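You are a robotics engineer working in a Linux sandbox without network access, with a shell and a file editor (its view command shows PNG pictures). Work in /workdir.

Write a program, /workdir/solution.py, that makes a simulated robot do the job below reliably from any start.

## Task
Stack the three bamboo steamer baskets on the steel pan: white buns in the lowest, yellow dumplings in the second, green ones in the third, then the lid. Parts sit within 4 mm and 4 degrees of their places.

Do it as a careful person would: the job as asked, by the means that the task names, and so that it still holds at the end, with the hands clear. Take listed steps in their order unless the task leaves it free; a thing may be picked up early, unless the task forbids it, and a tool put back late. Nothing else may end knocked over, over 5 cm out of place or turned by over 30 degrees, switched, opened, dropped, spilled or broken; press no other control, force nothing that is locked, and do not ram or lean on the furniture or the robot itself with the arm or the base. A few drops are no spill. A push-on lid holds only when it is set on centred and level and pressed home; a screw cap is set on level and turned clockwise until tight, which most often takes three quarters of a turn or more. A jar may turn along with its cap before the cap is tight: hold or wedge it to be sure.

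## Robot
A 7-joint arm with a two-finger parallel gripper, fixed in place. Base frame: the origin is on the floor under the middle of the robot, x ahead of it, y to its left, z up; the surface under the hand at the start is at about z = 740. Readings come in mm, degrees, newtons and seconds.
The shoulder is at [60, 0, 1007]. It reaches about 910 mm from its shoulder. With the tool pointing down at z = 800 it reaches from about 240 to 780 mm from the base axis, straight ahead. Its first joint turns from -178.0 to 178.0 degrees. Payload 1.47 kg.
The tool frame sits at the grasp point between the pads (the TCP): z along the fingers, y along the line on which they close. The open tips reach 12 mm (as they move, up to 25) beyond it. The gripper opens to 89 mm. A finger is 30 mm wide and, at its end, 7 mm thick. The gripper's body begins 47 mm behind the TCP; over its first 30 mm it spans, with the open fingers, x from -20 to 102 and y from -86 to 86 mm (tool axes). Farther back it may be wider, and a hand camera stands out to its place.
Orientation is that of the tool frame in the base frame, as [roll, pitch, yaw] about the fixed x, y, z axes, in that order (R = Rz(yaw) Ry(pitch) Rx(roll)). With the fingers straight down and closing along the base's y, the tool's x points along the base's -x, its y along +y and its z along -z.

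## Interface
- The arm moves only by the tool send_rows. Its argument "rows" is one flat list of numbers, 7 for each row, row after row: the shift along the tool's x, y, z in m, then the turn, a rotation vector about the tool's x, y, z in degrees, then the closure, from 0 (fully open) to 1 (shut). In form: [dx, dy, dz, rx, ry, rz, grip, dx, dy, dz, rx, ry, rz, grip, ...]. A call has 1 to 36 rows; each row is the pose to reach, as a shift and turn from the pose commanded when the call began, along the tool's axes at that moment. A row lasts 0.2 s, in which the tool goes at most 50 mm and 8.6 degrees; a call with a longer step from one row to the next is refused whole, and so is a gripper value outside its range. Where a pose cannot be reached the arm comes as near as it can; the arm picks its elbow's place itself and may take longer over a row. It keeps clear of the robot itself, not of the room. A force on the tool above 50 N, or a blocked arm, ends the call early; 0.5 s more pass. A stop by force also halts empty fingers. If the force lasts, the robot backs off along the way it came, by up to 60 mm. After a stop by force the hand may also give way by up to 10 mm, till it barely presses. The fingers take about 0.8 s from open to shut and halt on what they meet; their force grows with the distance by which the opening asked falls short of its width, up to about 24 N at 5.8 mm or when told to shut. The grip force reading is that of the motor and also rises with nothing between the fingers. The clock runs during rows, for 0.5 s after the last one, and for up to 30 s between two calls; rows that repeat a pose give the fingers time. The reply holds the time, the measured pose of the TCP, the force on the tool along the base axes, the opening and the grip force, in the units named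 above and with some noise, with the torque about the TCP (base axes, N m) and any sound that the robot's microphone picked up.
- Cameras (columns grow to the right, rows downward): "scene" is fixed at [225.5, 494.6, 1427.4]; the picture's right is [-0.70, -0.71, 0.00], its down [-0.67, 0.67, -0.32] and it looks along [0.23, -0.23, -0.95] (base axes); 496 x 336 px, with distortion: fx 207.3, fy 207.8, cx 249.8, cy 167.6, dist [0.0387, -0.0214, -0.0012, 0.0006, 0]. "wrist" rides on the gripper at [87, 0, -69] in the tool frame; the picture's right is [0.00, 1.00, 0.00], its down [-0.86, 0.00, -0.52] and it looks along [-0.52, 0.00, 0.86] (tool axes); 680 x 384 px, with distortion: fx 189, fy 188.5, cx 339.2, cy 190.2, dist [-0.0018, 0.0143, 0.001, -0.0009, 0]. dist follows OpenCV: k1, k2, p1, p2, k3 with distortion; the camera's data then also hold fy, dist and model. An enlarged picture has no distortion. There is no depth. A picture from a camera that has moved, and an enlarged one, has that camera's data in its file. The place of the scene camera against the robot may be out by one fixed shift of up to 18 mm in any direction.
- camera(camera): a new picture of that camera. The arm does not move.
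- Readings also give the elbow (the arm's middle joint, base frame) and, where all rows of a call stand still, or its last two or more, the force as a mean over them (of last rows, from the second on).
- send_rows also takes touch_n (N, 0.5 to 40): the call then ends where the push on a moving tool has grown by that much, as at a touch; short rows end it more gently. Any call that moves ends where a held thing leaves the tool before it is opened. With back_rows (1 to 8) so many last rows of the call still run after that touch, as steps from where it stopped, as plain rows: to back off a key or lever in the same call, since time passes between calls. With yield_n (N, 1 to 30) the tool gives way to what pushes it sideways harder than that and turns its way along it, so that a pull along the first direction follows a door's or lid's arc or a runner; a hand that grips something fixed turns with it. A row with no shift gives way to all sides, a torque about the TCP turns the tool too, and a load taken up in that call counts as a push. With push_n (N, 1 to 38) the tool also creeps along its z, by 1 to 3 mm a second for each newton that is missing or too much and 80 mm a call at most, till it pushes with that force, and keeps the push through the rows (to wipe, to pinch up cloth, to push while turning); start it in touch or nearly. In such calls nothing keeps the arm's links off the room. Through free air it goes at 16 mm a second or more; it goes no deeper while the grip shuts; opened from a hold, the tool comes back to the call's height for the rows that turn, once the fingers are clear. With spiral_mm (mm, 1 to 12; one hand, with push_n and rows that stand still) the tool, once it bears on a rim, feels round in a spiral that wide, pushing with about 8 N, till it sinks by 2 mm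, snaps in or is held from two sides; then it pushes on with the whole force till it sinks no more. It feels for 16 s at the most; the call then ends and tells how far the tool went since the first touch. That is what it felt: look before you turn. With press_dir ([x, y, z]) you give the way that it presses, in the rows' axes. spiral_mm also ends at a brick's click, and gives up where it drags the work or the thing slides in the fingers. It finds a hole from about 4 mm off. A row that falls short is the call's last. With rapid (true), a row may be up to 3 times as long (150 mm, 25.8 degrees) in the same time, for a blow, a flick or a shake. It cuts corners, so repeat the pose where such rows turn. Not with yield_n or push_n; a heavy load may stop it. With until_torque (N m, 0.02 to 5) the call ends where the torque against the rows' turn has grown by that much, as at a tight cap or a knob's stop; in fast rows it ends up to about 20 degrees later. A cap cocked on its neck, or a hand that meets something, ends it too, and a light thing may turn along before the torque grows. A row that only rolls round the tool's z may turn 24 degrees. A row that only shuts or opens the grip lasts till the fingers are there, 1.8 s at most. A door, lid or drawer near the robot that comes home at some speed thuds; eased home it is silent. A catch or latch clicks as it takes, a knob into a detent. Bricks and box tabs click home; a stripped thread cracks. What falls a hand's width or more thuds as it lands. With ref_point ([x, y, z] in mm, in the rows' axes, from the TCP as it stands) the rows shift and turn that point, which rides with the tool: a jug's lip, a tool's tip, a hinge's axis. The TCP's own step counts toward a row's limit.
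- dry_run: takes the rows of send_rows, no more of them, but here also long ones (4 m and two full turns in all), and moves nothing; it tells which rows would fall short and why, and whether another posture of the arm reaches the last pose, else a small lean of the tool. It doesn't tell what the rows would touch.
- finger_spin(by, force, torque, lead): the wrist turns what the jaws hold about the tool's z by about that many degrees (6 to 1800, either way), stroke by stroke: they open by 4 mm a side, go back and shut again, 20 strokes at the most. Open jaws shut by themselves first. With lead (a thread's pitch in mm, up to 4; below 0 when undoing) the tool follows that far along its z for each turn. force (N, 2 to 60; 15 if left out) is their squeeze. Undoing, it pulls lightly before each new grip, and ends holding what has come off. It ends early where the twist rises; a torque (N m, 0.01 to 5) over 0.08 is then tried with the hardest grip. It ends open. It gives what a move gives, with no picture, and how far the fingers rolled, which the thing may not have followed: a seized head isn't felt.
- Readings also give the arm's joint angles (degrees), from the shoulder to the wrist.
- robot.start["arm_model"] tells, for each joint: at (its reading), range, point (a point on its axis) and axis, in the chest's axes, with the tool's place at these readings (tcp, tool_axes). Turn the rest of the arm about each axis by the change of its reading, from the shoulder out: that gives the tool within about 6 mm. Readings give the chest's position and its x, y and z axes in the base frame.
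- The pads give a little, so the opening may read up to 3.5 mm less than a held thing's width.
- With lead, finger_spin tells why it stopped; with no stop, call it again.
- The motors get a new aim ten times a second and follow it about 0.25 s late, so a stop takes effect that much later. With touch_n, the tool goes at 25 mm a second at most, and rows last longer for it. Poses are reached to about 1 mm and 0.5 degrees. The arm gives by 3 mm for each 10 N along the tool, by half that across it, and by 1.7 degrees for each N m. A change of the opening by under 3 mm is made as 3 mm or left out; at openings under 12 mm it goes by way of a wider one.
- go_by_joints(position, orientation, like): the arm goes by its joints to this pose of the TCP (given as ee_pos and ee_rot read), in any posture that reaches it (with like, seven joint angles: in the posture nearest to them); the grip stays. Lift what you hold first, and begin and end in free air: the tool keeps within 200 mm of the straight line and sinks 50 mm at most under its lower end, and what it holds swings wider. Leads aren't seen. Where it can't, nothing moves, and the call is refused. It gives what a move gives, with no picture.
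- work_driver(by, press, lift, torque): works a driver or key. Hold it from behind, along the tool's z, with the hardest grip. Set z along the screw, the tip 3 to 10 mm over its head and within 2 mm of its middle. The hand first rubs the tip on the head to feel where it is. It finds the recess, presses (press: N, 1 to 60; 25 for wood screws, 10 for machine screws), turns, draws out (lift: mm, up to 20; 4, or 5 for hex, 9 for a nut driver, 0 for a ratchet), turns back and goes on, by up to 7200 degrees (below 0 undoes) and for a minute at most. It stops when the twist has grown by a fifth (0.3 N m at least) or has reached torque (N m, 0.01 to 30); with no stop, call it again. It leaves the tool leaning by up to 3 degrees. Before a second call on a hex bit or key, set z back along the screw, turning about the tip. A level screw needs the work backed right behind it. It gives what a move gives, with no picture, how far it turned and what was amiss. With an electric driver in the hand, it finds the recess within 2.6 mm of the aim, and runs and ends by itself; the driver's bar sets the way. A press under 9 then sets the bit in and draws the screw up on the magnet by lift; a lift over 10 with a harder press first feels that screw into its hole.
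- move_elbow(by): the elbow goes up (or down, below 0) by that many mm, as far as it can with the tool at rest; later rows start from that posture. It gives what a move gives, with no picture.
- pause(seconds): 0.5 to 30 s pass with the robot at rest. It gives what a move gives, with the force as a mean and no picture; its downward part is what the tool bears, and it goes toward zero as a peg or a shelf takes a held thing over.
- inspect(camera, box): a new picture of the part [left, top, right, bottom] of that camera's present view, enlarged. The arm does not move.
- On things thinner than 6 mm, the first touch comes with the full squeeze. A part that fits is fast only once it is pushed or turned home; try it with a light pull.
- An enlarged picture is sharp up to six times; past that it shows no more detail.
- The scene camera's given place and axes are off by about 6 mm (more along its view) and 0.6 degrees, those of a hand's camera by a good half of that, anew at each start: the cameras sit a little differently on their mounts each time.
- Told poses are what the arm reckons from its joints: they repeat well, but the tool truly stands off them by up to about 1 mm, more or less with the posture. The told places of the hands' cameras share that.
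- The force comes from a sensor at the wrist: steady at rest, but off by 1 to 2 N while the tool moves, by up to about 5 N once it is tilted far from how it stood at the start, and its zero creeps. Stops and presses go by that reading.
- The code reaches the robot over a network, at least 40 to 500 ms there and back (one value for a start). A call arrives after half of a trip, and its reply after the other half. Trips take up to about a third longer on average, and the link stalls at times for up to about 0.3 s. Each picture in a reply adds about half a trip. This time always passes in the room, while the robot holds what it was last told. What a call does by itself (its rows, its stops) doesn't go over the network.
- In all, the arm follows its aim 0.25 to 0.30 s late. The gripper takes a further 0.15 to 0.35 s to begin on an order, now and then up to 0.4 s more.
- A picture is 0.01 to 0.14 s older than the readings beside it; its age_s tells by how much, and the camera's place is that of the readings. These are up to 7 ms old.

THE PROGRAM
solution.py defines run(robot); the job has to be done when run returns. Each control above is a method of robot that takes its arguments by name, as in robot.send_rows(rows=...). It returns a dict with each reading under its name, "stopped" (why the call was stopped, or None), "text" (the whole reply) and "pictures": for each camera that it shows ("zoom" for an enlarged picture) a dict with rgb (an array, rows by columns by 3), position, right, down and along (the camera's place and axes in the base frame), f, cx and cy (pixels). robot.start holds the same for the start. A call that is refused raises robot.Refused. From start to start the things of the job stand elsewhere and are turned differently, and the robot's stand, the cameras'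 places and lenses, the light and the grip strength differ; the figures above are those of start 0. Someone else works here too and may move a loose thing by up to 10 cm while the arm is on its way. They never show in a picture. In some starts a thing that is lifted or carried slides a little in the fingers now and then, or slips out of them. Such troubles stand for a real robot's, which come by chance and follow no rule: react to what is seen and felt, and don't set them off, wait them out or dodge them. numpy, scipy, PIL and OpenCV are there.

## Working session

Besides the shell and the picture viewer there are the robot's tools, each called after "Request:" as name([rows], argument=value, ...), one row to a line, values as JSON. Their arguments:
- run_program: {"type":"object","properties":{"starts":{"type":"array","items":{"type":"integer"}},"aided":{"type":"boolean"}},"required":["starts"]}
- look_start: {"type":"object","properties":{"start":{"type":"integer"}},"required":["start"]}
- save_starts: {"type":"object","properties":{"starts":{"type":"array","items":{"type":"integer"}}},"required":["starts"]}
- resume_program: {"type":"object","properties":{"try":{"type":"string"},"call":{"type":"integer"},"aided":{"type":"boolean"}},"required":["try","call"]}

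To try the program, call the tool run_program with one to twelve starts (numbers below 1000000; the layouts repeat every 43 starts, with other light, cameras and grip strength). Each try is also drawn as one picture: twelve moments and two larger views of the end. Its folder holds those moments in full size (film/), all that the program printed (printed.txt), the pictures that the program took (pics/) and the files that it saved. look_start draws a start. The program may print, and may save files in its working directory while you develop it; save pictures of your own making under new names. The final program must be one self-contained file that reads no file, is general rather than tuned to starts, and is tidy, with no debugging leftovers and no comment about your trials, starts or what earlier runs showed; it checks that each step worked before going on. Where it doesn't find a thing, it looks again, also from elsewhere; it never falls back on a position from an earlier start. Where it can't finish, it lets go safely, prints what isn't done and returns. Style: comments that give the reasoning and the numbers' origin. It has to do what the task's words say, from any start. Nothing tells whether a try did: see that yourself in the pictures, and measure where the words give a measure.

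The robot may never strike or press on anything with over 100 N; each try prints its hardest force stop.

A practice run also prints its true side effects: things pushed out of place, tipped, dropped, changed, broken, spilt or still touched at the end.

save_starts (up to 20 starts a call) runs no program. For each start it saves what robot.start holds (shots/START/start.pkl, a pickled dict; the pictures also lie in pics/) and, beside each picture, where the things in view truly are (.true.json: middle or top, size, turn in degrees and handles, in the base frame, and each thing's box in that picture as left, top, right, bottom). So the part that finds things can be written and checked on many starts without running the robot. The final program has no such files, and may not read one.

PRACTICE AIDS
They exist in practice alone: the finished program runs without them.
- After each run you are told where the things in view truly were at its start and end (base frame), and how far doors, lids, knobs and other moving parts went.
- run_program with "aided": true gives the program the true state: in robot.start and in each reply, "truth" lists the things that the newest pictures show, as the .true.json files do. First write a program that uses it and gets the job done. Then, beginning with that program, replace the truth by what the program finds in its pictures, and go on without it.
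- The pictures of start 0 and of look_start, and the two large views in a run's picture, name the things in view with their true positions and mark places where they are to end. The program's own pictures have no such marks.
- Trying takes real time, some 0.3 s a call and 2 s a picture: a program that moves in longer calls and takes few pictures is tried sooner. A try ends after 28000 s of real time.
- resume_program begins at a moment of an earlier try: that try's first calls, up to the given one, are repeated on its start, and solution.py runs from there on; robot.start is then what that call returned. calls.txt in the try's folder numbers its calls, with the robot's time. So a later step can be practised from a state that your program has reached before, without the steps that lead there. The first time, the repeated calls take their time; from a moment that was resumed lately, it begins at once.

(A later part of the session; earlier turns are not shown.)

```bash
cd /workdir && cat src/c_arm.py src/d_plan.py
```

```text
# ---------------------------------------------------------------- the arm

class Arm:
    """Moves the hand and keeps track of where it is. A path is an array with the `numbers` of its poses."""

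    # The hand's own frame puts the wrist joint 247 mm over the TCP and 76 mm to the side of it,
    # and upper arm and forearm stretch to 648.8 mm (from the arm's model).
    WRIST_UP, WRIST_SIDE, STRETCH_LIMITS = 247, 76, (190, 640)
    TWIST_LIMIT = 155    # the last joint turns by 175 either way; a lean takes up some of that

    def __init__(self, robot):
        start = robot.start
        self.robot, self.asked_gap = robot, OPEN
        self.sag = 0.0    # how much lower the hand stands than the robot tells
        self.shoulder = start["chest position"] + np.dot(start["arm_model"]["point"][0], start["chest axes"])
        self.note(start)

    def note(self, reply, aim=None):
        """Rows count from the pose last commanded. It is known only from the aim and the reading: take their mean."""
        self.reply, self.gap = reply, reply["finger_gap"]
        told = pose(*reply["ee_pos"], reply["ee_rot"][2], -reply["ee_rot"][1], reply["ee_rot"][0])
        self.at = self.measured = raised(told @ TOOL, -self.sag)
        if aim is not None and not reply["stopped"] and self.distance_to(aim) < 3:
            self.at = aim @ pose(*numbers(np.linalg.inv(aim) @ self.measured) / 2)

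    def distance_to(self, at):
        return np.linalg.norm((self.measured - at)[:3, 3])

    def heading(self, at):
        offset = at[..., :3, 3] - self.shoulder
        return np.degrees(np.arctan2(offset[..., 1], offset[..., 0]))

    def twist(self, hands):
        """How far the last joint is from its middle, where the camera is on the side away from the robot."""
        return wrap(yaw_of(hands) - self.heading(hands))

    def stretch(self, hands):
        """The distance from the shoulder to the wrist joint."""
        up = hands[..., :3, 2]
        offset = hands[..., :3, 3] + self.WRIST_UP * up - self.shoulder
        along = (offset * up).sum(-1)
        return np.hypot(along, np.linalg.norm(offset - along[..., None] * up, axis=-1) - self.WRIST_SIDE)

    def out_of_reach(self, hands):
        stretch = self.stretch(hands)
        return np.abs(stretch - np.clip(stretch, *self.STRETCH_LIMITS))

    def line(self, goal, pivot=(0, 0, 0)):
        """The path to a pose on which the hand's point `pivot` goes straight and the last joint stays in its range."""
        ends, joint = np.array([numbers(self.at), numbers(goal)]), self.reply["joint angles"][6]
        ends[:, 3] = (self.heading(self.at) - joint + wrap(self.twist(self.at) + joint),
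                      self.heading(goal) + self.twist(goal))
        path = np.linspace(*ends, 41)
        swing = pose(0, 0, 0, *path[:, 3:].T)[:, :3, :3] @ pivot
        path[:, :3] += np.linspace(swing[0], swing[-1], len(path)) - swing
        return path

    def send(self, poses, **options):
        """One row for each pose. Tells why the call was stopped, if it was."""
        steps = np.linalg.inv(self.at @ TOOL) @ poses @ TOOL
        turns = Rotation.from_matrix(steps[:, :3, :3]).as_rotvec(degrees=True)
        rows = np.column_stack([steps[:, :3, 3] / 1000, turns, np.full(len(poses), 1 - self.asked_gap / OPEN)])
        self.note(self.robot.send_rows(rows=rows.ravel().tolist(), **options), poses[-1])
        return self.reply["stopped"]

    def follow(self, legs, pace):
        """Go along these paths at up to `pace` mm and 7 degrees a row, easing in and out of each."""
        calls = [[]]
        for path in legs:
            steps = np.diff(path, axis=0)
            rows = np.r_[0, np.cumsum(np.maximum(np.linalg.norm(steps[:, :3], axis=1) / pace,
                                                 np.linalg.norm(steps[:, 3:], axis=1) / 7))]
            if rows[-1] < 0.005:
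                continue
            # A call's turn has to stay under half a circle, so long paths go in pieces.
            marks = np.linspace(0, rows[-1], int(rows[-1] / 20) + 2)
            for low, high in zip(marks, marks[1:]):
                speeds = np.convolve(np.ones(int(high - low) + 1), np.ones(3))
                at = low + (high - low) * np.r_[np.cumsum(speeds) / speeds.sum(), 1]
                if len(calls[-1]) + len(at) > 36 or (low > 0 and calls[-1]):
                    calls.append([])
                calls[-1] += list(pose(*(np.interp(at, rows, column) for column in path.T)))
        for poses in filter(None, calls):
            if self.send(np.array(poses)):
                raise Again(self.reply["stopped"])

    def feel_down(self, goal, beyond=0):
        """Creep down to a pose close by, or so far beyond it, until a touch. Tells how far above it the hand stayed."""
        unloaded = self.reply["force"][2]
        for _ in range(3):
            path = self.line(raised(goal, -beyond))
            # A stop takes effect a row late, and the arm presses with 3 N more for each mm: hence the short rows.
            count = min(int((self.distance_to(goal) + beyond) / 2.2) + 1, 35)
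            shares = np.r_[1:count + 1, count] / count
            self.send(pose(*(path[0] + shares[:, None] * (path[-1] - path[0])).T), touch_n=2.7)
            short = self.measured[2, 3] - goal[2, 3]
            # The force reads up to 2 N off while the tool moves, so an early stop with no load is tried again.
            if short < 2.5 or self.reply["force"][2] > unloaded + 1.2:
                break
        return short

    def rise(self, by):
        self.follow([self.line(raised(self.at, by))], 15)

    def grip(self, gap):
        self.asked_gap = gap
        self.send(np.array([self.at] * 2))

    def settle(self):
        """On soft food the fingers can hunt, even after seeming at rest. Wait for a quiet second and a half."""
        for _ in range(5):
            stopped = self.send(np.array([self.at] * 5))
            if not stopped and abs(self.gap - self.asked_gap) < 1.5 and self.reply["grasp_force"] < 4.5:
                return


class Eyes:
    """The wrist camera."""

    def __init__(self, robot, arm):
        self.robot, self.arm, self.lens = robot, arm, robot.start["pictures"]["wrist"]
        self.on_hand = np.linalg.inv(arm.measured) @ camera_pose(self.lens)
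        self.cast, self.mount = None, np.eye(4)

    def view(self, point=None, half=0):
        """A picture of all that is in view, or an enlarged one of what lies within `half` of a point."""
        if point is None:
            picture = self.robot.camera(camera="wrist")["pictures"]["wrist"]
        else:
            ring = point + half * unit(np.arange(0, 360, 15))
            where = pixels(self.lens, self.arm.measured @ self.on_hand, ring)[0]
            size = np.array(self.lens["rgb"].shape[1::-1])
            low = np.clip(where.min(0), 0, size - 40)
            box = np.r_[low, np.clip(where.max(0), low + 40, size)]
            picture = self.robot.inspect(camera="wrist", box=[int(edge) for edge in box])["pictures"]["zoom"]
        picture = {**picture, "position": np.subtract(picture["position"], (0, 0, self.arm.sag))}
        if self.cast is None:
            self.cast = colour_cast(picture)
        view = View(picture, self.cast, self.mount)
        for low, high in finger_boxes(self.arm.gap) + BODY_BOXES[:1]:
            view.hide(moved(self.arm.measured, np.column_stack(every(*zip(low, high)))))
        return view

    def calibrate(self, sightings, dots):
        """Find how the camera sits on the hand from pictures of the same dots, taken with the hand turned.

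        `sightings` holds a picture, the dots' numbers and their pixels for each pose. Tells the typical miss.
        """
        def misses(x):
            mount, shifts = pose(*x[:6]), x[7:7 + 2 * len(dots)].reshape(-1, 2)
            points = dots + np.column_stack([shifts, np.full(len(dots), x[6])])
            out = []
            for picture, which, seen in sightings:
                expected, depth = pixels(picture, camera_pose(picture) @ mount, points[which])
                out.append((expected - seen) * depth[:, None] / picture["f"])
            # Each miss is scaled by its likely size: 0.4 mm for a dot, 3 mm and 0.25 degrees for the mount.
            return np.r_[np.vstack(out).ravel() / 0.4, x[:3] / 3, x[3:6] / 0.25, x[6] / 0.5]
        solved = least_squares(misses, np.zeros(7 + 2 * len(dots)), loss="soft_l1", f_scale=2)
        self.mount = pose(*solved.x[:6])
        return 0.4 * np.percentile(np.abs(solved.fun[:-7]), 70)


# ---------------------------------------------------------------- planning

def grips(kind):
    """Ways to hold a thing: the hand's poses in the thing's frame, and a cost for each."""
    up = pose(z=tip_length(kind.hold))
    if kind is BASKET:
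        # Anywhere on the wall, with the camera to either side. A lean turns about the middle of the pads.
        around, side, lean = every(np.arange(0, 360, 10), (-90, 90), (-10, 0, 10, 20, 30))
        x, y, _ = WALL_MIDDLE * unit(around).T
        half = (kind.height - kind.tips) / 2
        return pose(x, y, kind.tips + half, around + side, lean) @ raised(up, -half), (lean / 12) ** 2
    if kind is LID:
        yaw, lean, roll, shift = every(np.arange(0, 360, 15), (0, 7, 14, 21), [0], [0])
    elif kind is GREEN:
        yaw, lean, roll, shift = every((0, 180), (-6, 0, 6), (-8, 0, 8), (-3, 0, 3))
    else:
        yaw, lean, roll, shift = every([0], (-5, 0, 5, 10, 15, 20, 25), [0], (-3, 0, 3))
    # A tilt lowers one corner of the fingertips, so the hand stays higher by that much.
    z = kind.tips + 14 * np.abs(np.sin(np.radians(lean))) + 16 * np.abs(np.sin(np.radians(roll)))
    cost = (lean / (4 if kind is GREEN else 12)) ** 2 + (roll / 3) ** 2 + (shift / 4) ** 2
    return pose(yaw=yaw) @ pose(shift, 0, z, 0, lean, roll) @ up, cost


def settings(kind, places):
    """Poses in which a thing may be let go at these places (in the frame of its seat), and a cost for each."""
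    if kind not in FOODS:
        # One that cannot be turned right in this grip is set on as it comes, and turned in a second grip.
        yaw = np.arange(0, 360, 30)
        return pose(yaw=yaw), 30.0 * (yaw % kind.period != 0)
    # Food may be let go a little tilted, which gains reach or keeps the fingers off the wall. It settles flat.
    if kind is GREEN:
        place, yaw, lean, roll = every(places, [90], (-6, 0, 6), (0, -4, -7, -10))
    else:
        place, yaw, lean, roll = every(places, np.arange(0, 360, 15), (-10, -5, 0, 5), [0])
    x, y, _ = kind.spread * unit(place).T
    z = 0.8 + 0.7 * kind.radius * np.abs(np.sin(np.radians(lean))) + 14 * np.abs(np.sin(np.radians(roll)))
    return pose(x, y, z, place + yaw, lean, roll), (lean / 5) ** 2 + (roll / 7) ** 2


class Room:
    """What is known to stand on the counter, and the ways that this leaves open for the hand."""

    def __init__(self, arm):
        self.arm = arm
        self.loose = []     # things that stand by themselves
        self.stack = []     # the pan and the parts that sit well on it, from the bottom up
        self.on_top = []    # what rests on the stack and belongs to the step in hand
        # Walls and the leaflet are not mapped. The hand keeps within the outline of the robot's own place,
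        # its own at the start and all things seen, and so stays off them.
        self.free = np.vstack([arm.shoulder + 200 * unit(np.arange(0, 360, 30)), moved(arm.measured, hand_points(OPEN)[1])])
        self.widen(self.free)

    def widen(self, points):
        hull = ConvexHull(np.vstack([self.free, points])[:, :2])
        self.free, self.borders = np.vstack([self.free, points])[hull.vertices], hull.equations

    def outside(self, points):
        return np.maximum((points[..., :2] @ self.borders[:, :2].T + self.borders[:, 2]).max(-1), 0)

    def of(self, kind):
        return [thing for thing in self.loose if thing.kind is kind]

    def add(self, thing):
        """Whatever was on the map in its place is this same thing, or has gone."""
        def group(kind):
            return kind in FOODS, kind is TRAY
        within = 20 if thing.kind in FOODS else np.inf if thing.kind is TRAY else 100
        self.loose = [other for other in self.loose
                      if group(other.kind) != group(thing.kind) or apart(other.at, thing.at) > within] + [thing]
        corners = np.array([(c.real, c.imag, 0) for c in CORNERS])
        self.widen(moved(thing.at, corners if thing.kind is TRAY else envelope(thing.kind)))

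    def on_tray(self, at):
        return any((np.abs((np.linalg.inv(tray.at) @ at)[:2, 3]) < TRAY_HALF).all() for tray in self.of(TRAY))

    def solids(self, points, without=None, margin=30):
        """The solids that come near these points."""
        rows = np.vstack([np.array([solid(0, 0)], complex)] +
                         [thing.solids() for thing in self.loose + self.stack + self.on_top if thing is not without])
        points = points.reshape(-1, 3)
        near = (np.maximum(*distances(points[::len(points) // 1500 + 1], rows)) < margin).any(0)
        near[0] = True
        return rows[near]

    def clearance(self, points, without):
        solids = self.solids(points, without)
        return np.concatenate([np.maximum(*distances(part, solids)).min((1, 2))
                               for part in np.array_split(points, len(points) // 200 + 1)])

    def awkwardness(self, hands, gap, via=(), without=None):
        """A cost for each hand pose, endless where the arm cannot take it or the poses `via` that lead to it."""
        cost = 0.5 * (self.arm.twist(hands) / 150) ** 2
        for at in (hands, *via):
            cost += 0.5 * (np.maximum(self.arm.stretch(at) - 600, 0) / 40) ** 2
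            cost[(self.arm.out_of_reach(at) > 0) | (np.abs(self.arm.twist(at)) > Arm.TWIST_LIMIT)] = np.inf
        possible = np.isfinite(cost)
        if possible.any():
            slim, bulk = (moved(hands[possible], points) for points in hand_points(gap))
            # The fingers should have 6 mm of room and need 1; the bulk of the hand should have 14.
            room = self.clearance(slim, without)
            cost[possible] += ((np.maximum(6 - room, 0) / 2) ** 2 + 25 * np.maximum(1 - room, 0)
                               + (np.maximum(14 - self.clearance(bulk, without), 0) / 5) ** 2
                               + (self.outside(bulk).max(1) / 15) ** 2)
        return cost

    def route(self, goal, cargo):
        """Three legs to a pose: straight up, across over everything, straight down.

        `cargo` holds the points of what is carried, in the hand's frame.
        """
        arm = self.arm
        slim, bulk = hand_points(max(arm.gap, arm.asked_gap))
        points = np.vstack([slim[::3], bulk, cargo])
        line = arm.line(goal, cargo.mean(0) if len(cargo) else np.zeros(3))
        inward = -unit(arm.heading(pose(*line.T))) * np.sin(np.linspace(0, np.pi, len(line)))[:, None] ** 0.7
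        options = []
        for bow in (0, 40, 80, 160, -60):
            path = line.copy()
            path[:, :3] += bow * inward
            swept = moved(pose(*path.T), points)
            beside, over = distances(swept, self.solids(swept * (1, 1, 0)))
            # 12 mm over all that is within 20, and over anything loose that may have been moved into the way.
            lift = np.maximum(np.where(beside < 20, 12 - over, 0).max((1, 2)), COUNTER + 69 - swept[..., 2].min(1))
            gone = np.r_[0, np.cumsum(np.linalg.norm(np.diff(swept[..., :2], axis=0), axis=2).max(1))]
            # Heights change no steeper than 1 to 1, so the cargo stays low as long as it can.
            path[:, 2] = (path[:, 2] + np.maximum(lift, 0) - np.abs(gone - gone[:, None])).max(1)
            outside = self.outside(swept).max(1)
            options.append((arm.out_of_reach(pose(*path.T)).max() + outside.max() - outside[[0, -1]].max()
                            + abs(bow) / 20, path))
        path = min(options, key=lambda option: option[0])[1]
        return np.array([line[0], path[0]]), path, np.array([path[-1], line[-1]])
```

```bash
cd /workdir && cat src/e_job.py; cat dev/dbg.py
```

```text
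# ---------------------------------------------------------------- the job

class Job:
    SPARE_TRIES = 7      # for each step, on top of one for each thing
    HOVER = 18           # between the fingertips or the held thing and what they are about to go down on
    CLOSE, HIGH = 190, 320   # the camera's height over what it looks at

    def __init__(self, robot):
        self.robot, self.arm = robot, Arm(robot)
        self.eyes, self.room = Eyes(robot, self.arm), Room(self.arm)
        self.held = None    # the thing in the hand, with its pose in the hand's frame
        self.origin = None  # the hand's pose where that thing was gripped
        self.tried = []     # the hand's poses in all grips of this step, so that one which failed is not repeated
        self.overlook = None  # the hand's pose from which the stack is judged
        self.steps = [kind for food in FOODS for kind in (BASKET, food)] + [LID]

    def build(self):
        self.survey()
        while self.steps:
            self.do_step(self.steps[0])
            self.steps.pop(0)

    # ------------------------------------------------ getting about and looking

    def travel(self, goal):
        cargo = moved(self.held.at, envelope(self.held.kind)) if self.held else np.zeros((0, 3))
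        self.arm.follow(self.room.route(goal, cargo), 25 if self.held else 35)
        if self.arm.distance_to(goal) > 5:
            raise Again("the hand did not get there")

    def vantage(self, point, height):
        """A pose with the camera over a point, or as near to that as there is reach and room."""
        heading = self.arm.heading(pose(*point))
        turn, lean, back, higher = every(np.arange(-90, 91, 30), (14, 24), (0, 30, 60, 120, 200), (0, 60, 120))
        hands = pose(yaw=heading + turn, lean=lean)
        hands[:, :3, 3] = (point + np.outer(height + higher, (0, 0, 1)) - np.outer(back, unit(heading))
                           - hands[:, :3, :3] @ self.eyes.on_hand[:3, 3])
        cost = (self.room.awkwardness(hands, OPEN) + (back / 20) ** 2 + (higher / 40) ** 2 + lean / 20
                + np.abs(self.arm.twist(hands) - self.arm.twist(self.arm.at)) / 300)
        if not np.isfinite(cost.min()):
            raise Again("that spot cannot be looked at")
        return hands[cost.argmin()]

    def look_from(self, hand):
        self.arm.asked_gap = OPEN
        self.travel(hand)

    def look_down(self, point, height):
        self.look_from(self.vantage(point, height))

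    def view(self, point=None, half=0, past_stack=True):
        """A view in which the held thing and, if the look goes past it, the stack count as hidden parts."""
        view = self.eyes.view(point, half)
        if self.held:
            view.hide(moved(self.arm.measured @ self.held.at, envelope(self.held.kind)))
        for part in self.room.stack[1:] if past_stack else ():
            view.hide(moved(part.at, envelope(part.kind)))
        return view

    def notice(self, view, kind, point, half):
        """Put the loose things of a kind that show round a point on the map, and give them."""
        room, seen = self.room, []
        for at in find(view, kind, (*point[:2], COUNTER + TRAY_FLOOR * (kind in FOODS)), half):
            if kind in FOODS and not room.on_tray(at):
                at = refind(view, kind, raised(at, -TRAY_FLOOR))
            elif kind not in FOODS and view.grain(at[:3, 3]) > 1 and all(apart(at, t.at) > 12 for t in room.of(kind)):
                # From afar one round thing is easily taken for another, so a new one is checked enlarged.
                at = refind(self.view(at[:3, 3] + (0, 0, kind.height), 110), kind, at, 0.72)
            if at is not None and all(apart(at, part.at) > 60 for part in room.stack):
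                seen.append(Thing(kind, at))
                room.add(seen[-1])
        # With more on the map than there can be, those that failed to show have been moved.
        missed = [thing for thing in room.of(kind) if thing not in seen and apart(thing.at, pose(*point)) < half]
        for thing in missed[:max(len(room.of(kind)) - self.left(kind), 0)]:
            room.loose.remove(thing)
        return seen

    def left(self, kind):
        """How many things of a kind are not on the stack."""
        if kind in FOODS and kind not in self.steps:
            return 0
        return kind.count - sum(thing.kind is kind for thing in self.room.stack + self.room.on_top)

    def notice_food(self, point):
        """From above a point: put the tray and the food round it on the map."""
        view = self.view(point, 200)
        tray = find_tray(view, (*point[:2], COUNTER), 260)
        if tray is not None:
            self.room.add(Thing(TRAY, tray))
        return [thing for kind in FOODS if self.left(kind) for thing in self.notice(view, kind, point, 190)]

    def scan(self, point, for_food):
        """Map all that shows from high over a point of the counter."""
        self.look_down(point, self.HIGH)
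        view = self.view()
        tray = find_tray(view, point, 500)
        if tray is not None:
            self.room.add(Thing(TRAY, tray))
        for kind in (PAN, LID, BASKET):
            if self.left(kind):
                self.notice(view, kind, point, 450)
        if for_food:
            self.notice_food(point)

    def spots(self, near):
        """Points all over the known part of the counter, from this one outwards."""
        x, y = every(np.arange(-900, 901, 50), np.arange(-900, 901, 50))
        grid, visited = np.column_stack([x + self.arm.shoulder[0], y + self.arm.shoulder[1], COUNTER + 0 * x]), []
        distance = np.hypot(x, y)
        while True:
            options = grid[(self.room.outside(grid) == 0) & (distance > 330)]
            for spot in visited:
                options = options[np.linalg.norm(options - spot, axis=1) > 180]
            if not len(options):
                return
            visited.append(options[np.linalg.norm(options[:, :2] - near[:2], axis=1).argmin()])
            yield visited[-1]

    def search(self, kind, near, least=1):
        """Look from one spot after another until so many things of a kind are on the map."""
        for spot in self.spots(near):
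            if len(self.room.of(kind)) >= least:
                return
            try:
                self.scan(spot, kind in FOODS)
            except Again as why:
                print(f"Looking for a {kind.name}: {why}")
        if not self.room.of(kind):
            raise Trouble(f"no {kind.name} is to be seen")

    def fetch(self, kind):
        """A loose thing of this kind, freshly seen from above; the farthest first, as it needs the best place."""
        near = self.room.stack[0].at[:3, 3] if self.room.stack else self.arm.at[:3, 3]
        for _ in range(6):
            self.search(kind, near)
            thing = max(self.room.of(kind), key=lambda thing: apart(thing.at, pose(*self.arm.shoulder)))
            near = thing.at[:3, 3]
            if kind in FOODS:
                point = self.room.of(TRAY)[0].at[:3, 3] if self.room.on_tray(thing.at) else near
                self.look_down(point, self.HIGH)
                seen = [other for other in self.notice_food(point) if other.kind is kind]
                if seen:
                    return max(seen, key=lambda thing: apart(thing.at, pose(*self.arm.shoulder)))
            else:
                point = near + (0, 0, kind.rings[0][1])
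                self.look_down(point, self.CLOSE)
                view = self.view(point, 125)
                for found in self.notice(view, kind, point, 25):
                    found.at = with_heading(view, kind, found.at)
                    return found
            if thing in self.room.loose:
                self.room.loose.remove(thing)
            self.scan(np.r_[near[:2], COUNTER], kind in FOODS)
        raise Trouble(f"no {kind.name} shows clearly")

    # ------------------------------------------------ getting ready

    def survey(self):
        """Find everything, beginning where the scene camera shows the blue tray."""
        picture = self.robot.start["pictures"]["scene"]
        plan = Plan(View(picture, colour_cast(picture)), np.r_[self.arm.shoulder[:2], COUNTER], 900, 4)
        patches = plan.blobs(is_blue(plan.colours), 15e3, 80e3)
        point = max(patches, key=len).mean(0) if patches else np.r_[self.arm.at[:2, 3], COUNTER]
        self.room.widen(point + 100 * unit(np.arange(0, 360, 30)))
        self.scan(point, True)
        self.search(YELLOW, point, 3)
        for kind in (PAN, LID, BASKET):
            self.search(kind, self.middle_of(PAN, LID, BASKET), kind.count)
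        self.feel_counter()
        self.calibrate()
        self.scan(self.middle_of(PAN, LID, BASKET), False)
        self.stand_on(self.fetch(PAN))

    def middle_of(self, *kinds):
        things = [thing for thing in self.room.loose if thing.kind in kinds] or self.room.loose
        return np.r_[np.mean([thing.at[:2, 3] for thing in things], 0), COUNTER]

    def feel_counter(self):
        """The told height can be 3 mm off, which is more than the fingertips have to spare. One light touch tells."""
        room, arm, middle = self.room, self.arm, self.middle_of(PAN, TRAY)
        x, y = every(*(np.arange(-250, 251, 20) + middle[:2, None]))
        hands = pose(x, y, COUNTER + tip_length(GREEN.hold), arm.heading(pose(x, y)))
        tips = hands[:, None, :3, 3] * (1, 1, 0)
        cost = (room.awkwardness(hands, GREEN.hold) + np.maximum(40 - room.clearance(tips, None), 0) / 3
                + room.outside(tips[:, 0]) + [100 * room.on_tray(hand) for hand in hands]
                + apart(hands, pose(*middle)) / 100)
        arm.asked_gap = GREEN.hold
        for _ in range(4):
            hand = hands[cost.argmin()]
            self.travel(raised(hand, 62))
            short = arm.feel_down(hand, 6)
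            touched = arm.reply["stopped"]
            arm.rise(62)
            if touched and abs(short) < 5:
                arm.sag += short
                arm.note(arm.reply)
                return
            cost += 100 * (apart(hands, hand) < 80)
        print("The counter's height is uncertain.")

    def calibrate(self):
        """The camera sits up to 6 mm off its told place. The yellow dumplings' red dots serve as marks to find that."""
        for _ in range(3):
            dots = np.array([thing.at[:3, 3] for thing in self.room.of(YELLOW)]) + (0, 0, DOT_HEIGHT)
            middle = dots.mean(0)
            heading, distance = self.arm.heading(pose(*middle)), apart(pose(*middle), pose(*self.arm.shoulder))
            x, y, _ = self.arm.shoulder + unit(heading) * min(distance, 620)
            sightings = []
            for twist, lean, height in ((-120, 0, 150), (0, 0, 150), (120, 0, 150), (0, 0, 250), (0, 30, 170)):
                self.travel(pose(x, y, COUNTER + height, heading + twist, lean))
                view = self.view(middle, np.linalg.norm(dots - middle, axis=1).max() + 30)
                plan = Plan(view, middle, 160, 0.5)
                found = np.array([blob.mean(0) for blob in plan.blobs(is_dot(plan.colours), 15, 110)]).reshape(-1, 3)
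                which, match = np.nonzero(np.linalg.norm(dots[:, None] - found, axis=2) < 20)
                sightings.append((view.picture, which, view.project(found[match])))
            if all(len(which) for _, which, _ in sightings[:3]) and self.eyes.calibrate(sightings, dots) < 0.7:
                return
            self.scan(np.r_[middle[:2], COUNTER], True)
            self.search(YELLOW, middle)
        print("The camera's calibration is uncertain.")

    def stand_on(self, pan):
        """Make the pan the foot of the stack. The leaflet draws it with its -y handle towards the cook."""
        if (np.linalg.inv(pan.at) @ pose(*self.arm.shoulder))[1, 3] > 0:
            pan.at = pan.at @ pose(yaw=180)
        self.room.loose.remove(pan)
        self.room.stack = [pan]
        self.choose_overlook()

    # ------------------------------------------------ the stack

    def choose_overlook(self):
        """The arm stands up to 1 mm off, depending on its posture. So all levels are judged from one and the same."""
        self.overlook = self.vantage(self.room.stack[0].at[:3, 3] + (0, 0, STACK_HEIGHT), 140)

    def seat(self, kind):
        """The frame in which a thing's places on the stack are given."""
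        pan, top = self.room.stack[0], self.room.stack[-1]
        # Up to 1 mm of the play in each joint is used to keep the stack on the pan's axis.
        xy = top.at[:2, 3] + (pan.at - top.at)[:2, 3] / max(apart(pan.at, top.at), 1)
        return pose(*xy, top.at[2, 3] + (BASKET_FLOOR if kind in FOODS else top.kind.height - NEST), yaw_of(pan.at))

    def rim(self):
        top = self.room.stack[-1]
        return top.at[:3, 3] + (0, 0, top.kind.height)

    def stack_offset(self, view):
        """How far the stack's top shows from where it is on the map, or None if it is not about there."""
        top = self.room.stack[-1]
        at = refind(view, top.kind, top.at)
        return None if at is None or apart(at, top.at) > 6 else (at - top.at)[:3, 3]

    def shift_stack(self, by):
        for thing in self.room.stack + self.room.on_top:
            thing.at = pose(*by) @ thing.at

    def recover_stack(self):
        """Find the stack again after it has been moved."""
        top = self.room.stack[-1]
        for spot in self.spots(self.rim()):
            self.look_down(np.r_[spot[:2], self.rim()[2]], 260)
            for at in find(self.view(past_stack=False), top.kind, np.r_[spot[:2], top.at[2, 3]], 160):
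                self.shift_stack(at[:3, 3] - top.at[:3, 3])
                pan = self.room.stack[0]
                self.look_down(moved(pan.at, np.array([[0, -90, PAN.height]]))[0], self.CLOSE + 50)
                yaw = yaw_of(with_heading(self.view(pan.at[:3, 3], 140), PAN, pan.at))
                pan.at = pan.at @ pose(yaw=wrap(yaw - yaw_of(pan.at), 180))
                self.choose_overlook()
                return
        raise Trouble("the stack is not to be seen")

    def review(self, kind):
        """Look down on the stack and note the things of this step that rest on it."""
        self.room.on_top = self.room.on_top if kind in FOODS else self.room.on_top[:1]
        for _ in range(3):
            self.look_from(self.overlook)
            view = self.view(self.rim(), 125, past_stack=False)
            if kind not in FOODS:
                for at in find(view, kind, self.seat(kind)[:3, 3], 20):
                    self.room.on_top = [Thing(kind, with_heading(view, kind, fit(view, kind, at, RAISED, (4, 2.5))))]
                    return
            offset = self.stack_offset(view)
            if offset is not None:
                self.shift_stack(offset)
                found = find(view, kind, self.seat(kind)[:3, 3], 45) if kind in FOODS else []
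                self.room.on_top = [Thing(kind, at) for at in found if apart(at, self.seat(kind)) < 55]
                return
            self.recover_stack()
        raise Trouble("the top of the stack does not show clearly")

    def miss(self, thing, place):
        """How far a thing is from a place, as a share of the 4 mm and 4 degrees allowed."""
        kind, seat = thing.kind, self.seat(thing.kind)
        own = pose(*kind.spread * unit(place), place + 90 * (kind is GREEN))
        # It has to sit right both on the part under it and over the pan.
        aside = max(apart(thing.at, pose(*part.at[:3, 3], yaw_of(seat)) @ own)
                    for part in (self.room.stack[0], self.room.stack[-1]))
        turn = abs(wrap(yaw_of(thing.at) - yaw_of(seat @ own), kind.period)) if kind.period else 0
        return max(aside, abs(thing.at[2, 3] - seat[2, 3]), turn) / 4

    def do_step(self, kind):
        """Bring things of a kind to the stack, and put right those that sit badly, until all its places are filled."""
        tries, self.tried = len(kind.places) + self.SPARE_TRIES, []
        for attempt in range(tries + 1):
            try:
                self.review(kind)
                # Until the tries run short, a margin is kept for the camera's error and for what goes on a basket.
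                allowed = 1 if attempt >= tries - 3 else 0.6 if kind is BASKET else 0.8
                free = [p for p in kind.places if all(self.miss(thing, p) > allowed for thing in self.room.on_top)]
                astray = [t for t in self.room.on_top if all(self.miss(t, p) > allowed for p in kind.places)]
                if not free:
                    if kind not in FOODS:
                        part = self.room.on_top.pop()
                        self.room.stack.append(Thing(kind, pose(*part.at[:2, 3], self.seat(kind)[2, 3], yaw_of(part.at))))
                    self.room.on_top = []
                    return
                if attempt < tries:
                    self.take(astray[0] if astray else self.fetch(kind), free)
                    self.put(free)
            except Again as why:
                print(f"{kind.name}: {why}; trying again")
                self.let_go()
        raise Trouble(f"the {kind.name} does not get into its place")

    # ------------------------------------------------ taking and putting

    def staging(self, kind, hands):
        """Where the hand waits before it goes down. A basket or the lid would hide the stack, so it stays back."""
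        if kind in FOODS:
            return raised(hands, BASKET.height - BASKET_FLOOR + self.HOVER)
        back = np.broadcast_to(np.eye(4), hands.shape).copy()
        back[..., :3, 3] = -50 * unit(yaw_of(hands)) + (0, 0, NEST + self.HOVER)
        return back @ hands

    def putting_costs(self, kind, places, ways, without=None):
        """The settings at these places, and the cost of each setting (rows) in each way of holding (columns)."""
        own, cost = settings(kind, places)
        hands = (self.seat(kind) @ own)[:, None] @ ways
        via = self.staging(kind, hands)
        over = raised(hands, max((via - hands)[..., 2, 3].max(), self.retreat(kind)))
        return own, cost[:, None] + self.room.awkwardness(hands, kind.width + kind.slack[-1], (via, over), without)

    def retreat(self, kind):
        """How far the open hand has to rise to be clear of a thing on the stack."""
        return (BASKET.height - BASKET_FLOOR if kind in FOODS else kind.height) - kind.tips + 7

    def take(self, thing, places):
        """Grip a thing in the way that suits both its place and the one that it is going to."""
        kind, room, arm = thing.kind, self.room, self.arm
        ways, cost = grips(kind)
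        # In a basket there is little room, so the hand may come down off centre and draw the food in as it closes.
        cramped = kind in FOODS and thing in room.on_top
        yaw, aside = every([0] if kind.period else np.arange(0, 360, 15), (-3, -1.5, 0, 1.5, 3) if cramped else [0])
        turns = pose(yaw=yaw) @ pose(y=aside)
        hands = (thing.at @ turns)[:, None] @ ways
        lift = (BASKET.height - BASKET_FLOOR if cramped else kind.height) - kind.tips + self.HOVER
        cost = cost + self.putting_costs(kind, places, ways, thing)[1].min(0) + (aside[:, None] / 1.5) ** 2
        for earlier in self.tried:
            cost += 8 * (np.linalg.norm((hands - earlier) @ (80, 0, 0, 1), axis=-1) < 15)
        total = np.array([cost + room.awkwardness(hands, kind.width + slack, [raised(hands, lift)], thing) + 1.5 * i
                          for i, slack in enumerate(kind.slack)])
        opening, turn, way = np.unravel_index(total.argmin(), total.shape)
        if not total.min() < 150:
            raise Trouble(f"there is no way to grip the {kind.name}")
        hand = hands[turn, way]
        self.tried.append(hand)
        arm.asked_gap = kind.width + kind.slack[opening]
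        self.travel(raised(hand, lift))
        if thing in room.loose:
            # A last look, from the posture of the grip: someone may have moved it while the arm was on its way.
            view = self.view(thing.at[:3, 3] + (0, 0, kind.height / 2), kind.radius + 25)
            at = refind(view, kind, thing.at)
            if at is None or apart(at, thing.at) > 6 or abs(wrap(yaw_of(at) - yaw_of(thing.at))) > 8:
                raise Again("it is no longer where it was")
            hand = at @ turns[turn] @ ways[way]
            self.travel(raised(hand, lift))
        if arm.feel_down(hand) > 2.5:
            raise Again("the fingers met something on the way down")
        arm.grip(kind.hold)
        if kind in FOODS:
            arm.settle()
        elif abs(arm.gap - kind.width) > 3.5:
            arm.grip(kind.width + kind.slack[-1])
            raise Again("the fingers did not close on it")
        for things in (room.loose, room.on_top):
            if thing in things:
                things.remove(thing)
        # The fingers centre the thing between them; in the other directions it stays where it was.
        drift = (np.linalg.inv(arm.measured) @ hand)[:3, 3] * (1, 0, 1)
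        self.held, self.origin = Thing(kind, pose(*drift) @ np.linalg.inv(ways[way])), arm.at

    def check_hold(self):
        """Make sure that the thing is still in the hand, and measure how a basket or the lid hangs in it."""
        kind, hand = self.held.kind, self.arm.measured
        at = hand @ self.held.at
        view = self.eyes.view(None if kind not in FOODS else at[:3, 3] + (0, 0, kind.height / 2), 50)
        if not (looks_like(view, kind, at) if kind in FOODS else abs(self.arm.gap - kind.width) < 3.5):
            self.held = None
            raise Again("it is not in the fingers")
        # A tilt is hard to see from here, so it is assumed only if a plain shift does not explain the picture.
        for free in () if kind in FOODS else (SLID, SWUNG):
            now = fit(view, kind, at, free, frame=hand)
            if agreement(view, kind, now) > 0.65:
                self.held.at = np.linalg.inv(hand) @ now
                return

    def put(self, places):
        """Set the held thing down in the best of these places."""
        kind, arm = self.held.kind, self.arm
        for _ in range(4):
            own, cost = self.putting_costs(kind, places, np.linalg.inv(self.held.at)[None])
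            if not cost.min() < 150:
                raise Again("its place cannot be reached in this grip")
            place = self.seat(kind) @ own[cost.argmin()]
            planned = place @ np.linalg.inv(self.held.at)
            self.travel(self.staging(kind, planned))
            self.check_hold()
            offset = self.stack_offset(self.view(self.rim(), 95, past_stack=False))
            if offset is None:
                raise Again("the stack is no longer where it was")
            # A small offset is the arm's own in this posture. A larger one means that the stack has moved.
            if np.linalg.norm(offset) > 3:
                self.shift_stack(offset)
            hand = pose(*offset) @ place @ np.linalg.inv(self.held.at)
            if apart(hand, planned) < 6:
                break
        arm.follow([arm.line(raised(hand, self.staging(kind, hand)[2, 3] - hand[2, 3]))], 15)
        # Food is let go just over the slats. A basket or the lid goes down until it bears.
        if arm.feel_down(hand, 0 if kind in FOODS else 3) > 14:
            raise Again("it met something on the way down")
        self.room.on_top.append(Thing(kind, arm.measured @ self.held.at))
        self.release()

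    def release(self):
        kind, self.held = self.held.kind, None
        self.arm.grip(kind.width + kind.slack[-1])
        self.arm.rise(self.retreat(kind))

    def let_go(self):
        """Get the hand empty and free: what it holds goes back to where it was taken from."""
        try:
            if self.held:
                self.check_hold()
                self.travel(raised(self.origin, 60))
                self.arm.feel_down(self.origin)
        except Again as why:
            print(f"Putting it back: {why}")
        if self.held:
            thing = Thing(self.held.kind, self.arm.measured @ self.held.at)
            if thing.at[2, 3] < COUNTER + 10:
                self.room.add(thing)
            self.release()
        else:
            self.arm.rise(50)


def run(robot):
    job = Job(robot)
    try:
        job.build()
        print("Done: the steamer is stacked and closed.")
    except (Trouble, Again, robot.Refused) as why:
        print(f"Stopped: {why}. Not done: {', '.join(kind.name for kind in job.steps)}.")
        job.let_go()


# ---- development only
import pickle, time, traceback
np.set_printoptions(precision=1, suppress=True, linewidth=200)
NAMES = {PAN: 'pan', BASKET: 'basket', LID: 'lid', BUN: 'bun', YELLOW: 'open', GREEN: 'cres', TRAY: 'tray'}
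LOG = []; TRUTH = [None]; NCALL = [0]; TRACE = []
class Proxy:
    def __init__(s, r): s._r = r; s.start = r.start; s.Refused = r.Refused; TRUTH[0] = r.start.get('truth')
    def __getattr__(s, n):
        f = getattr(s._r, n)
        def g(**k):
            r = f(**k); NCALL[0] += 1
            if r.get('truth') is not None: TRUTH[0] = r['truth']; watch(r['truth'])
            if r.get('stopped') and 'as much as' not in r['stopped']: say('STOP', r['stopped'], r.get('force'), r.get('finger_gap'))
            if n == 'send_rows' and any(w in r['text'] for w in ('short', 'sound', 'heard', 'thud')): say('TEXT', r['text'].replace('\n', ' | ')[:600])
            return r
        return g
SEEN = []
def watch(T):
    j = JOB[0]
    for t in T:
        if not any(n in t['name'] for n in NAMES.values()): continue
        c = np.array(t['centre'])
        if j and j.held and NAMES[j.held.kind] in t['name'] and np.linalg.norm(c - moved(j.arm.measured @ j.held.at, np.array([[0, 0, j.held.kind.height / 2]]))[0]) < 40: continue
        if j and j.held and NAMES[j.held.kind] in t['name'] and c[2] > 775 and np.linalg.norm(c[:2] - j.room.stack[0].at[:2, 3]) > 200: continue
        if any(u['name'] == t['name'] and np.linalg.norm(c - u['centre']) < 4 and abs(u['tilt'] - t['tilt']) < 5 for u in SEEN): continue
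        SEEN.append(t)
        if NCALL[0] > 3 and not (j.held and NAMES[j.held.kind] in t['name']) and (not j.room.stack or t['tilt'] > 2 or np.linalg.norm(c[:2] - j.room.stack[0].at[:2, 3]) > 45 or 'pan' in t['name']): say('NEW', t['name'], t['centre'], 'yaw', t['yaw'], 'tilt', t['tilt'])
def say(*a): TRACE.append(' '.join(str(x) for x in (NCALL[0],) + a))
def err(kind, at):
    T = [t for t in TRUTH[0] or [] if NAMES[kind] in t['name']]
    if not T: return ''
    c = moved(at, np.array([[0, 0, kind.height / 2]]))[0]
    t = min(T, key=lambda t: np.linalg.norm(c - t['centre']))
    return 'err %s yaw %.1f tilt %.1f/%s' % (c - t['centre'], wrap(yaw_of(at) - t['yaw'], kind.period) if kind.period else 0, tilt_of(at), t['tilt'])
def hook(cls, name, before=None, after=None):
    f = getattr(cls, name)
    def g(s, *a, **k):
        if before: before(s, *a, **k)
        r = f(s, *a, **k)
        if after: after(s, r, *a, **k)
        return r
    setattr(cls, name, g)
def rel(s, t):
    k = t.kind; p = min(k.places, key=lambda p: s.miss(t, p)); q = numbers(np.linalg.inv(s.seat(k) @ pose(*k.spread * unit(p), p)) @ t.at)
    return 'rad %.1f tan %.1f dz %.1f turn %.1f pan %.1f' % (*q[:3], wrap(q[3] - 90 * (k is GREEN), k.period) if k.period else 0, apart(s.seat(k), s.room.stack[0].at))
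hook(Job, 'stack_offset', after=lambda s, r, v: say('  offset', r, 'raised', (fit(v, s.room.stack[-1].kind, s.room.stack[-1].at, RAISED) - s.room.stack[-1].at)[:3, 3]) if s.held else None)
def hn(arm): q = numbers(arm.measured); return '%s tw %.0f st %.0f' % (q, arm.twist(arm.measured), arm.stretch(arm.measured))
hook(Eyes, 'view', after=lambda s, v, *a, **k: LOG.append(dict(call=NCALL[0], pic=v.picture, hand=s.arm.measured, gap=s.arm.gap, cast=s.cast, mount=s.mount, truth=TRUTH[0], args=a, held=JOB[0].held and (NAMES[JOB[0].held.kind], JOB[0].held.at), who=[f.name for f in traceback.extract_stack()[-6:-2]])))
hook(Eyes, 'calibrate', after=lambda s, r, si, d: say('cal', [len(x[1]) for x in si], 'miss %.2f' % r, numbers(s.mount).round(2).tolist(), 'cast', (s.cast * 100)))
hook(Job, 'scan', after=lambda s, r, p, f: say('scan', p, [(NAMES[t.kind], *t.at[:2, 3].round().astype(int).tolist()) for t in s.room.loose]))
hook(Job, 'fetch', after=lambda s, t, k: say('fetch', NAMES[k], numbers(t.at)[:4], err(k, t.at)))
hook(Job, 'review', after=lambda s, r, k: say('review', NAMES[k], 'top', err(s.room.stack[-1].kind, s.room.stack[-1].at), *['\n     miss %s %.1f %s %s' % (NAMES[k], 4 * min(s.miss(t, p) for p in k.places), rel(s, t), err(k, t.at)) for t in s.room.on_top]))
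hook(Job, 'take', after=lambda s, r, t, p: say('took', NAMES[t.kind], hn(s.arm), 'gap', s.arm.gap, 'F', s.arm.reply['grasp_force']))
hook(Job, 'check_hold', after=lambda s, r: say('hold', s.arm.gap, s.arm.reply['grasp_force'], err(s.held.kind, s.arm.measured @ s.held.at)))
hook(Arm, 'feel_down', after=lambda s, r, g, f=0: say('  down short %.1f' % r, 'touch' if s.reply['stopped'] else '', s.reply['force'], hn(s), 'xy %.1f' % apart(s.measured, g)))
JOB = [None]
hook(Job, 'build', before=lambda s: JOB.__setitem__(0, s))
_run = run; _print = print
def print(*a): say('PRINT', *a); _print(NCALL[0], *a)
def run(robot):
    t0 = time.time(); c0 = time.process_time()
    try: _run(Proxy(robot))
    except Exception: print(traceback.format_exc())
    finally:
        _print('calls', NCALL[0], 'pics', len(LOG), 'real %.0f cpu %.0f' % (time.time() - t0, time.process_time() - c0))
        open('trace.txt', 'w').write('\n'.join(TRACE) + '\n'); pickle.dump(LOG, open('log.pkl', 'wb'))
```

```bash
cd /workdir && ls dev runs | head -150; cat dev/e10.py; cat dev/env.py; cat dev/sub.py; cat dev/show.py
```

```text
dev:
M.pkl
common.py
dbg.py
e1.py
e10.py
e11.py
e12.py
e2.py
e3.py
e4.py
e5.py
e6.py
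e7.py
e8.py
e9.py
env.py
lay.py
lay2.py
leaf.png
lib0.py
lib1.py
m0.png
m1.png
m2.png
m3.png
mk.sh
mont.py
mz.py
p1.py
p2.py
p3.py
rect.py
rect2.py
show.py
src_v21
src_v22
sub.py
surv.py
t1.py
t10.py
t11.py
t12.py
t13.py
t2.py
t3.py
t4.py
t5.py
t6.py
t7.py
t8.py
t9.py
v1.py
v2.py
v3.py
v4.py
v5.py
z.png
z2.png

runs:
002_start1
005_start21
006_start17
007_start17
008_start17
009_start17
010_start17
011_start17
012_start11
012_start18
012_start21
012_start3
012_start7
012_start9
013_start17
014_start0
015_start0
016_start0
017_start0
017_start36
017_start42
017_start9
018_start0
019_start0
020_start0
021_start15
021_start18
021_start21
021_start33
021_start6
021_start9
022_start1
022_start10
022_start2
022_start4
022_start5
022_start6
022_start8
022_start9
023_start5
023_start8
024_start1
024_start4
024_start5
024_start9
025_start5
026_start5
027_start5
028_start5
029_start5
030_start5
031_start4
031_start5

def run(robot):
    job=Job(robot); arm=job.arm; out=[]
    np.set_printoptions(precision=1, suppress=True, linewidth=200)
    picture = robot.start["pictures"]["scene"]
    plan = Plan(View(picture, colour_cast(picture)), np.r_[arm.shoulder[:2], COUNTER], 900, 4)
    point = max(plan.blobs(is_blue(plan.colours), 15e3, 80e3), key=len).mean(0)
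    job.room.widen(point + 100 * unit(np.arange(0, 360, 30))); job.scan(point,True)
    for kind in (PAN, LID, BASKET): job.search(kind, job.middle_of(PAN, LID, BASKET), kind.count)
    job.feel_counter(); print('sag %.2f'%arm.sag, numbers(arm.at))
    job.look_down(point,320); T=robot.camera(camera='wrist')['truth']
    def near(P): return min([t for t in robot.camera(camera='wrist')['truth'] if 'cres' in t['name']],key=lambda t:np.linalg.norm(np.array(t['centre'])-P))
    for t,hold in zip([t for t in T if 'cres' in t['name']],HOLDS):
        print(t['name'],t['centre'],hold)
        for k in range(CYCLES):
            P=np.array(t['centre'],float); yaw=t['yaw']
            if t['tilt']>10: out.append('toppled'); break
            hand=min([pose(P[0],P[1],744+GREEN.tips+tip_length(hold),yaw+f) for f in (0,180)],key=lambda h:abs(arm.twist(h))); arm.asked_gap=36
            if k==0: job.travel(raised(hand,45))
            arm.follow([arm.line(raised(hand,12)),],15); arm.follow([arm.line(hand)],6)
            line=[hold]
            def note(): r=arm.reply; line.append('%s%.1f/%.1f'%('!'*bool(r['stopped']),r['finger_gap'],r['grasp_force']))
            arm.grip(hold); note()
            for i in range(4):
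                st=arm.send(np.array([arm.at]*5)); note()
                if not st and abs(arm.gap-hold)<1.5 and arm.reply['grasp_force']<4.5: break
            at=arm.at
            try: arm.follow([arm.line(raised(at,6))],6)
            except Again: line.append('STOP')
            note(); u=near(P); line.append('| up %s tilt %s turn %.0f'%(np.array(u['centre'])-P,u['tilt'],wrap(u['yaw']-yaw)))
            try: arm.follow([arm.line(at)],6)
            except Again: line.append('STOP')
            arm.grip(36); t=near(P); out.append(' '.join(map(str,line)))
        arm.rise(50)
    open('trace.txt','w').write('\n'.join(out)+'\n')
HOLDS=(24.5,25.3,26.0); CYCLES=20
import sys,time,pickle,glob
exec(''.join(open(f'/workdir/src/{n}.py').read() for n in ('a_base','b_vision','c_arm','d_plan','e_job')))
np.set_printoptions(precision=1,suppress=True,linewidth=200)
NAMES = {PAN: 'pan', BASKET: 'basket', LID: 'lid', BUN: 'bun', YELLOW: 'open', GREEN: 'cres', TRAY: 'tray'}
KINDS={v:k for k,v in NAMES.items()}
def load(run): return pickle.load(open(glob.glob(f'/workdir/runs/{run}*')[0]+'/log.pkl','rb'))
def mkview(e,held=False):
    v=View(e['pic'],e['cast'],e['mount'])
    for low, high in finger_boxes(e['gap']) + BODY_BOXES[:1]: v.hide(moved(e['hand'], np.column_stack(every(*zip(low, high)))))
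    if held and e['held']: v.hide(moved(e['hand']@e['held'][1],envelope(KINDS[e['held'][0]])))
    return v
def montage(ims,cols,name='/workdir/dev/z.png',w=680,h=385):
    ims=[cv2.resize(im,(w,h),interpolation=cv2.INTER_AREA) for im in ims]
    while len(ims)%cols: ims.append(0*ims[0])
    cv2.imwrite(name,np.vstack([np.hstack(ims[i:i+cols]) for i in range(0,len(ims),cols)])[...,::-1])
def sub(path,*pairs):
    s=open(path).read()
    for a,b in pairs:
        assert s.count(a)==1,(path,a,s.count(a))
        s=s.replace(a,b)
    open(path,'w').write(s)
# usage: show.py RUN COLS call...
exec(open('/workdir/dev/env.py').read())
L=load(sys.argv[1]); want=[int(a) for a in sys.argv[3:]]; ims=[]
for e in L:
    if e['call'] in want:
        im=e['pic']['rgb'].copy(); v=mkview(e,True)
        c,_=cv2.findContours((v.clear<.5).astype(np.uint8),cv2.RETR_LIST,cv2.CHAIN_APPROX_SIMPLE); cv2.drawContours(im,c,-1,(0,255,255),1)
        cv2.putText(im,f"{e['call']} {e['who'][-2:]}",(5,20),0,.6,(255,0,0),2); ims.append(im)
cols=int(sys.argv[2]); montage(ims,cols,w=min(680,1400//cols),h=min(680,1400//cols)*385//680)
```

```bash
cd /workdir && cat dev/t10.py; cat dev/t12.py; cat dev/t8.py; nproc; free -g
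```

```text
exec(open('dev/env.py').read())
# reviews of greens: what find does with each true one
ims=[]
for run in sys.argv[1:]:
    L=load(run)
    for e in L:
        if e['who'][-2]!='review' or not e['truth']: continue
        T=[t for t in e['truth'] if 'cres' in t['name'] and t['centre'][2]>890 and t['tilt']<5]
        if not T or any('lid' in t['name'] and t['centre'][2]>900 for t in e['truth']): continue
        v=mkview(e); c0=np.mean([t['centre'] for t in e['truth'] if 'basket' in t['name']],0)
        found=find(v,GREEN,np.r_[c0[:2],895],45); plan=Plan(v,np.r_[c0[:2],903],71,1.0); areas=[len(b) for b in plan.blobs(is_green(plan.colours),50,9000)]
        bad=False
        for t in T:
            at=fit(v,GREEN,pose(*t['centre'][:2],895,t['yaw']),TURNED)
            ok=any(apart(at,f)<5 for f in found)
            if not ok: print(run,e['call'],'MISSED agree %.2f'%agreement(v,GREEN,at),'green %.2f'%share_of(v,is_green,at,(3,7),14),areas); bad=True
        if bad and len(ims)<4:
            im=e['pic']['rgb'].copy(); ims+= [im, np.dstack([is_green(v.colours)*255]*3).astype(np.uint8)]
montage(ims,2)
exec(open('dev/env.py').read())
L=load('022_start1/../022_start1'); ims=[]
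for e in L:
    if e['call'] not in (203,215,227): continue
    kind=BASKET; v=mkview(e); hand=e['hand']; at=hand@e['held'][1]
    t=min([t for t in e['truth'] if 'basket' in t['name']],key=lambda t:np.linalg.norm(at[:3,3]+(0,0,28)-t['centre']))
    print(e['call'],'nominal',numbers(e['held'][1]),'truth in hand',numbers(np.linalg.inv(hand)@pose(*(np.array(t['centre'])-(0,0,28.5)),t['yaw'])),t['tilt'],'agree %.2f'%agreement(v,kind,at))
    for name,free in (('slid',SLID),('swung',SWUNG),('xyz',(0,1,2)),('xyzl',(0,1,2,4,5))):
        for reaches in ((7,4,2.5),(3,2)):
            f=fit(v,kind,at,free,reaches,frame=hand); print('   ',name,reaches,numbers(np.linalg.inv(hand)@f),'agree %.2f'%agreement(v,kind,f))
    im=e['pic']['rgb'].copy(); own,_=outline(v,kind,at)
    im=cv2.resize(im,None,fx=2,fy=2,interpolation=cv2.INTER_CUBIC)
    for p in v.project(moved(at,own.reshape(-1,3))): cv2.circle(im,tuple((2*p+.5).astype(int)),1,(255,0,0),-1)
    ims.append(im)
montage(ims[:2],1,w=1360,h=768)
exec(open('dev/env.py').read())
K=KINDS[sys.argv[1]]; ims=[]
np.set_printoptions(precision=1)
for run in sys.argv[2:]:
    L=load(run)
    for e in L:
        who=e['who'][-2]
        if who not in('take',) or not e['truth']: continue
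        v=mkview(e)
        for t in e['truth']:
            if NAMES[K] not in t['name'] or t['tilt']>3: continue
            c=np.array(t['centre']); foot=744
            if np.linalg.norm(np.array(e['args'][0])-c)>8: continue
            at=fit(v,K,pose(*c[:2],foot,t['yaw']),TURNED if K is GREEN else LEVEL); d=at[:3,3]-c
            h=e['hand']; q=numbers(h)
            print(run,e['call'],'hand x %.1f y %.1f yaw %.1f'%(d[:2]@h[:2,0],d[:2]@h[:2,1],wrap(yaw_of(at)-t['yaw'])),'agree %.2f'%agreement(v,K,at),'rel yaw %.0f lean %.0f roll %.0f'%(wrap(q[3]-t['yaw']),q[4],q[5]),c,t['size'])
            im=e['pic']['rgb'].copy()
            for p in v.project(moved(at,outline(v,K,at)[0].reshape(-1,3))): cv2.circle(im,tuple(p.astype(int)),1,(255,0,0),-1)
            ims.append(im)
montage(ims[:9],3,w=460,h=345)
2
               total        used        free      shared  buff/cache   available
Mem:               3           0           3           0           0           3
Swap:              0           0           0
```

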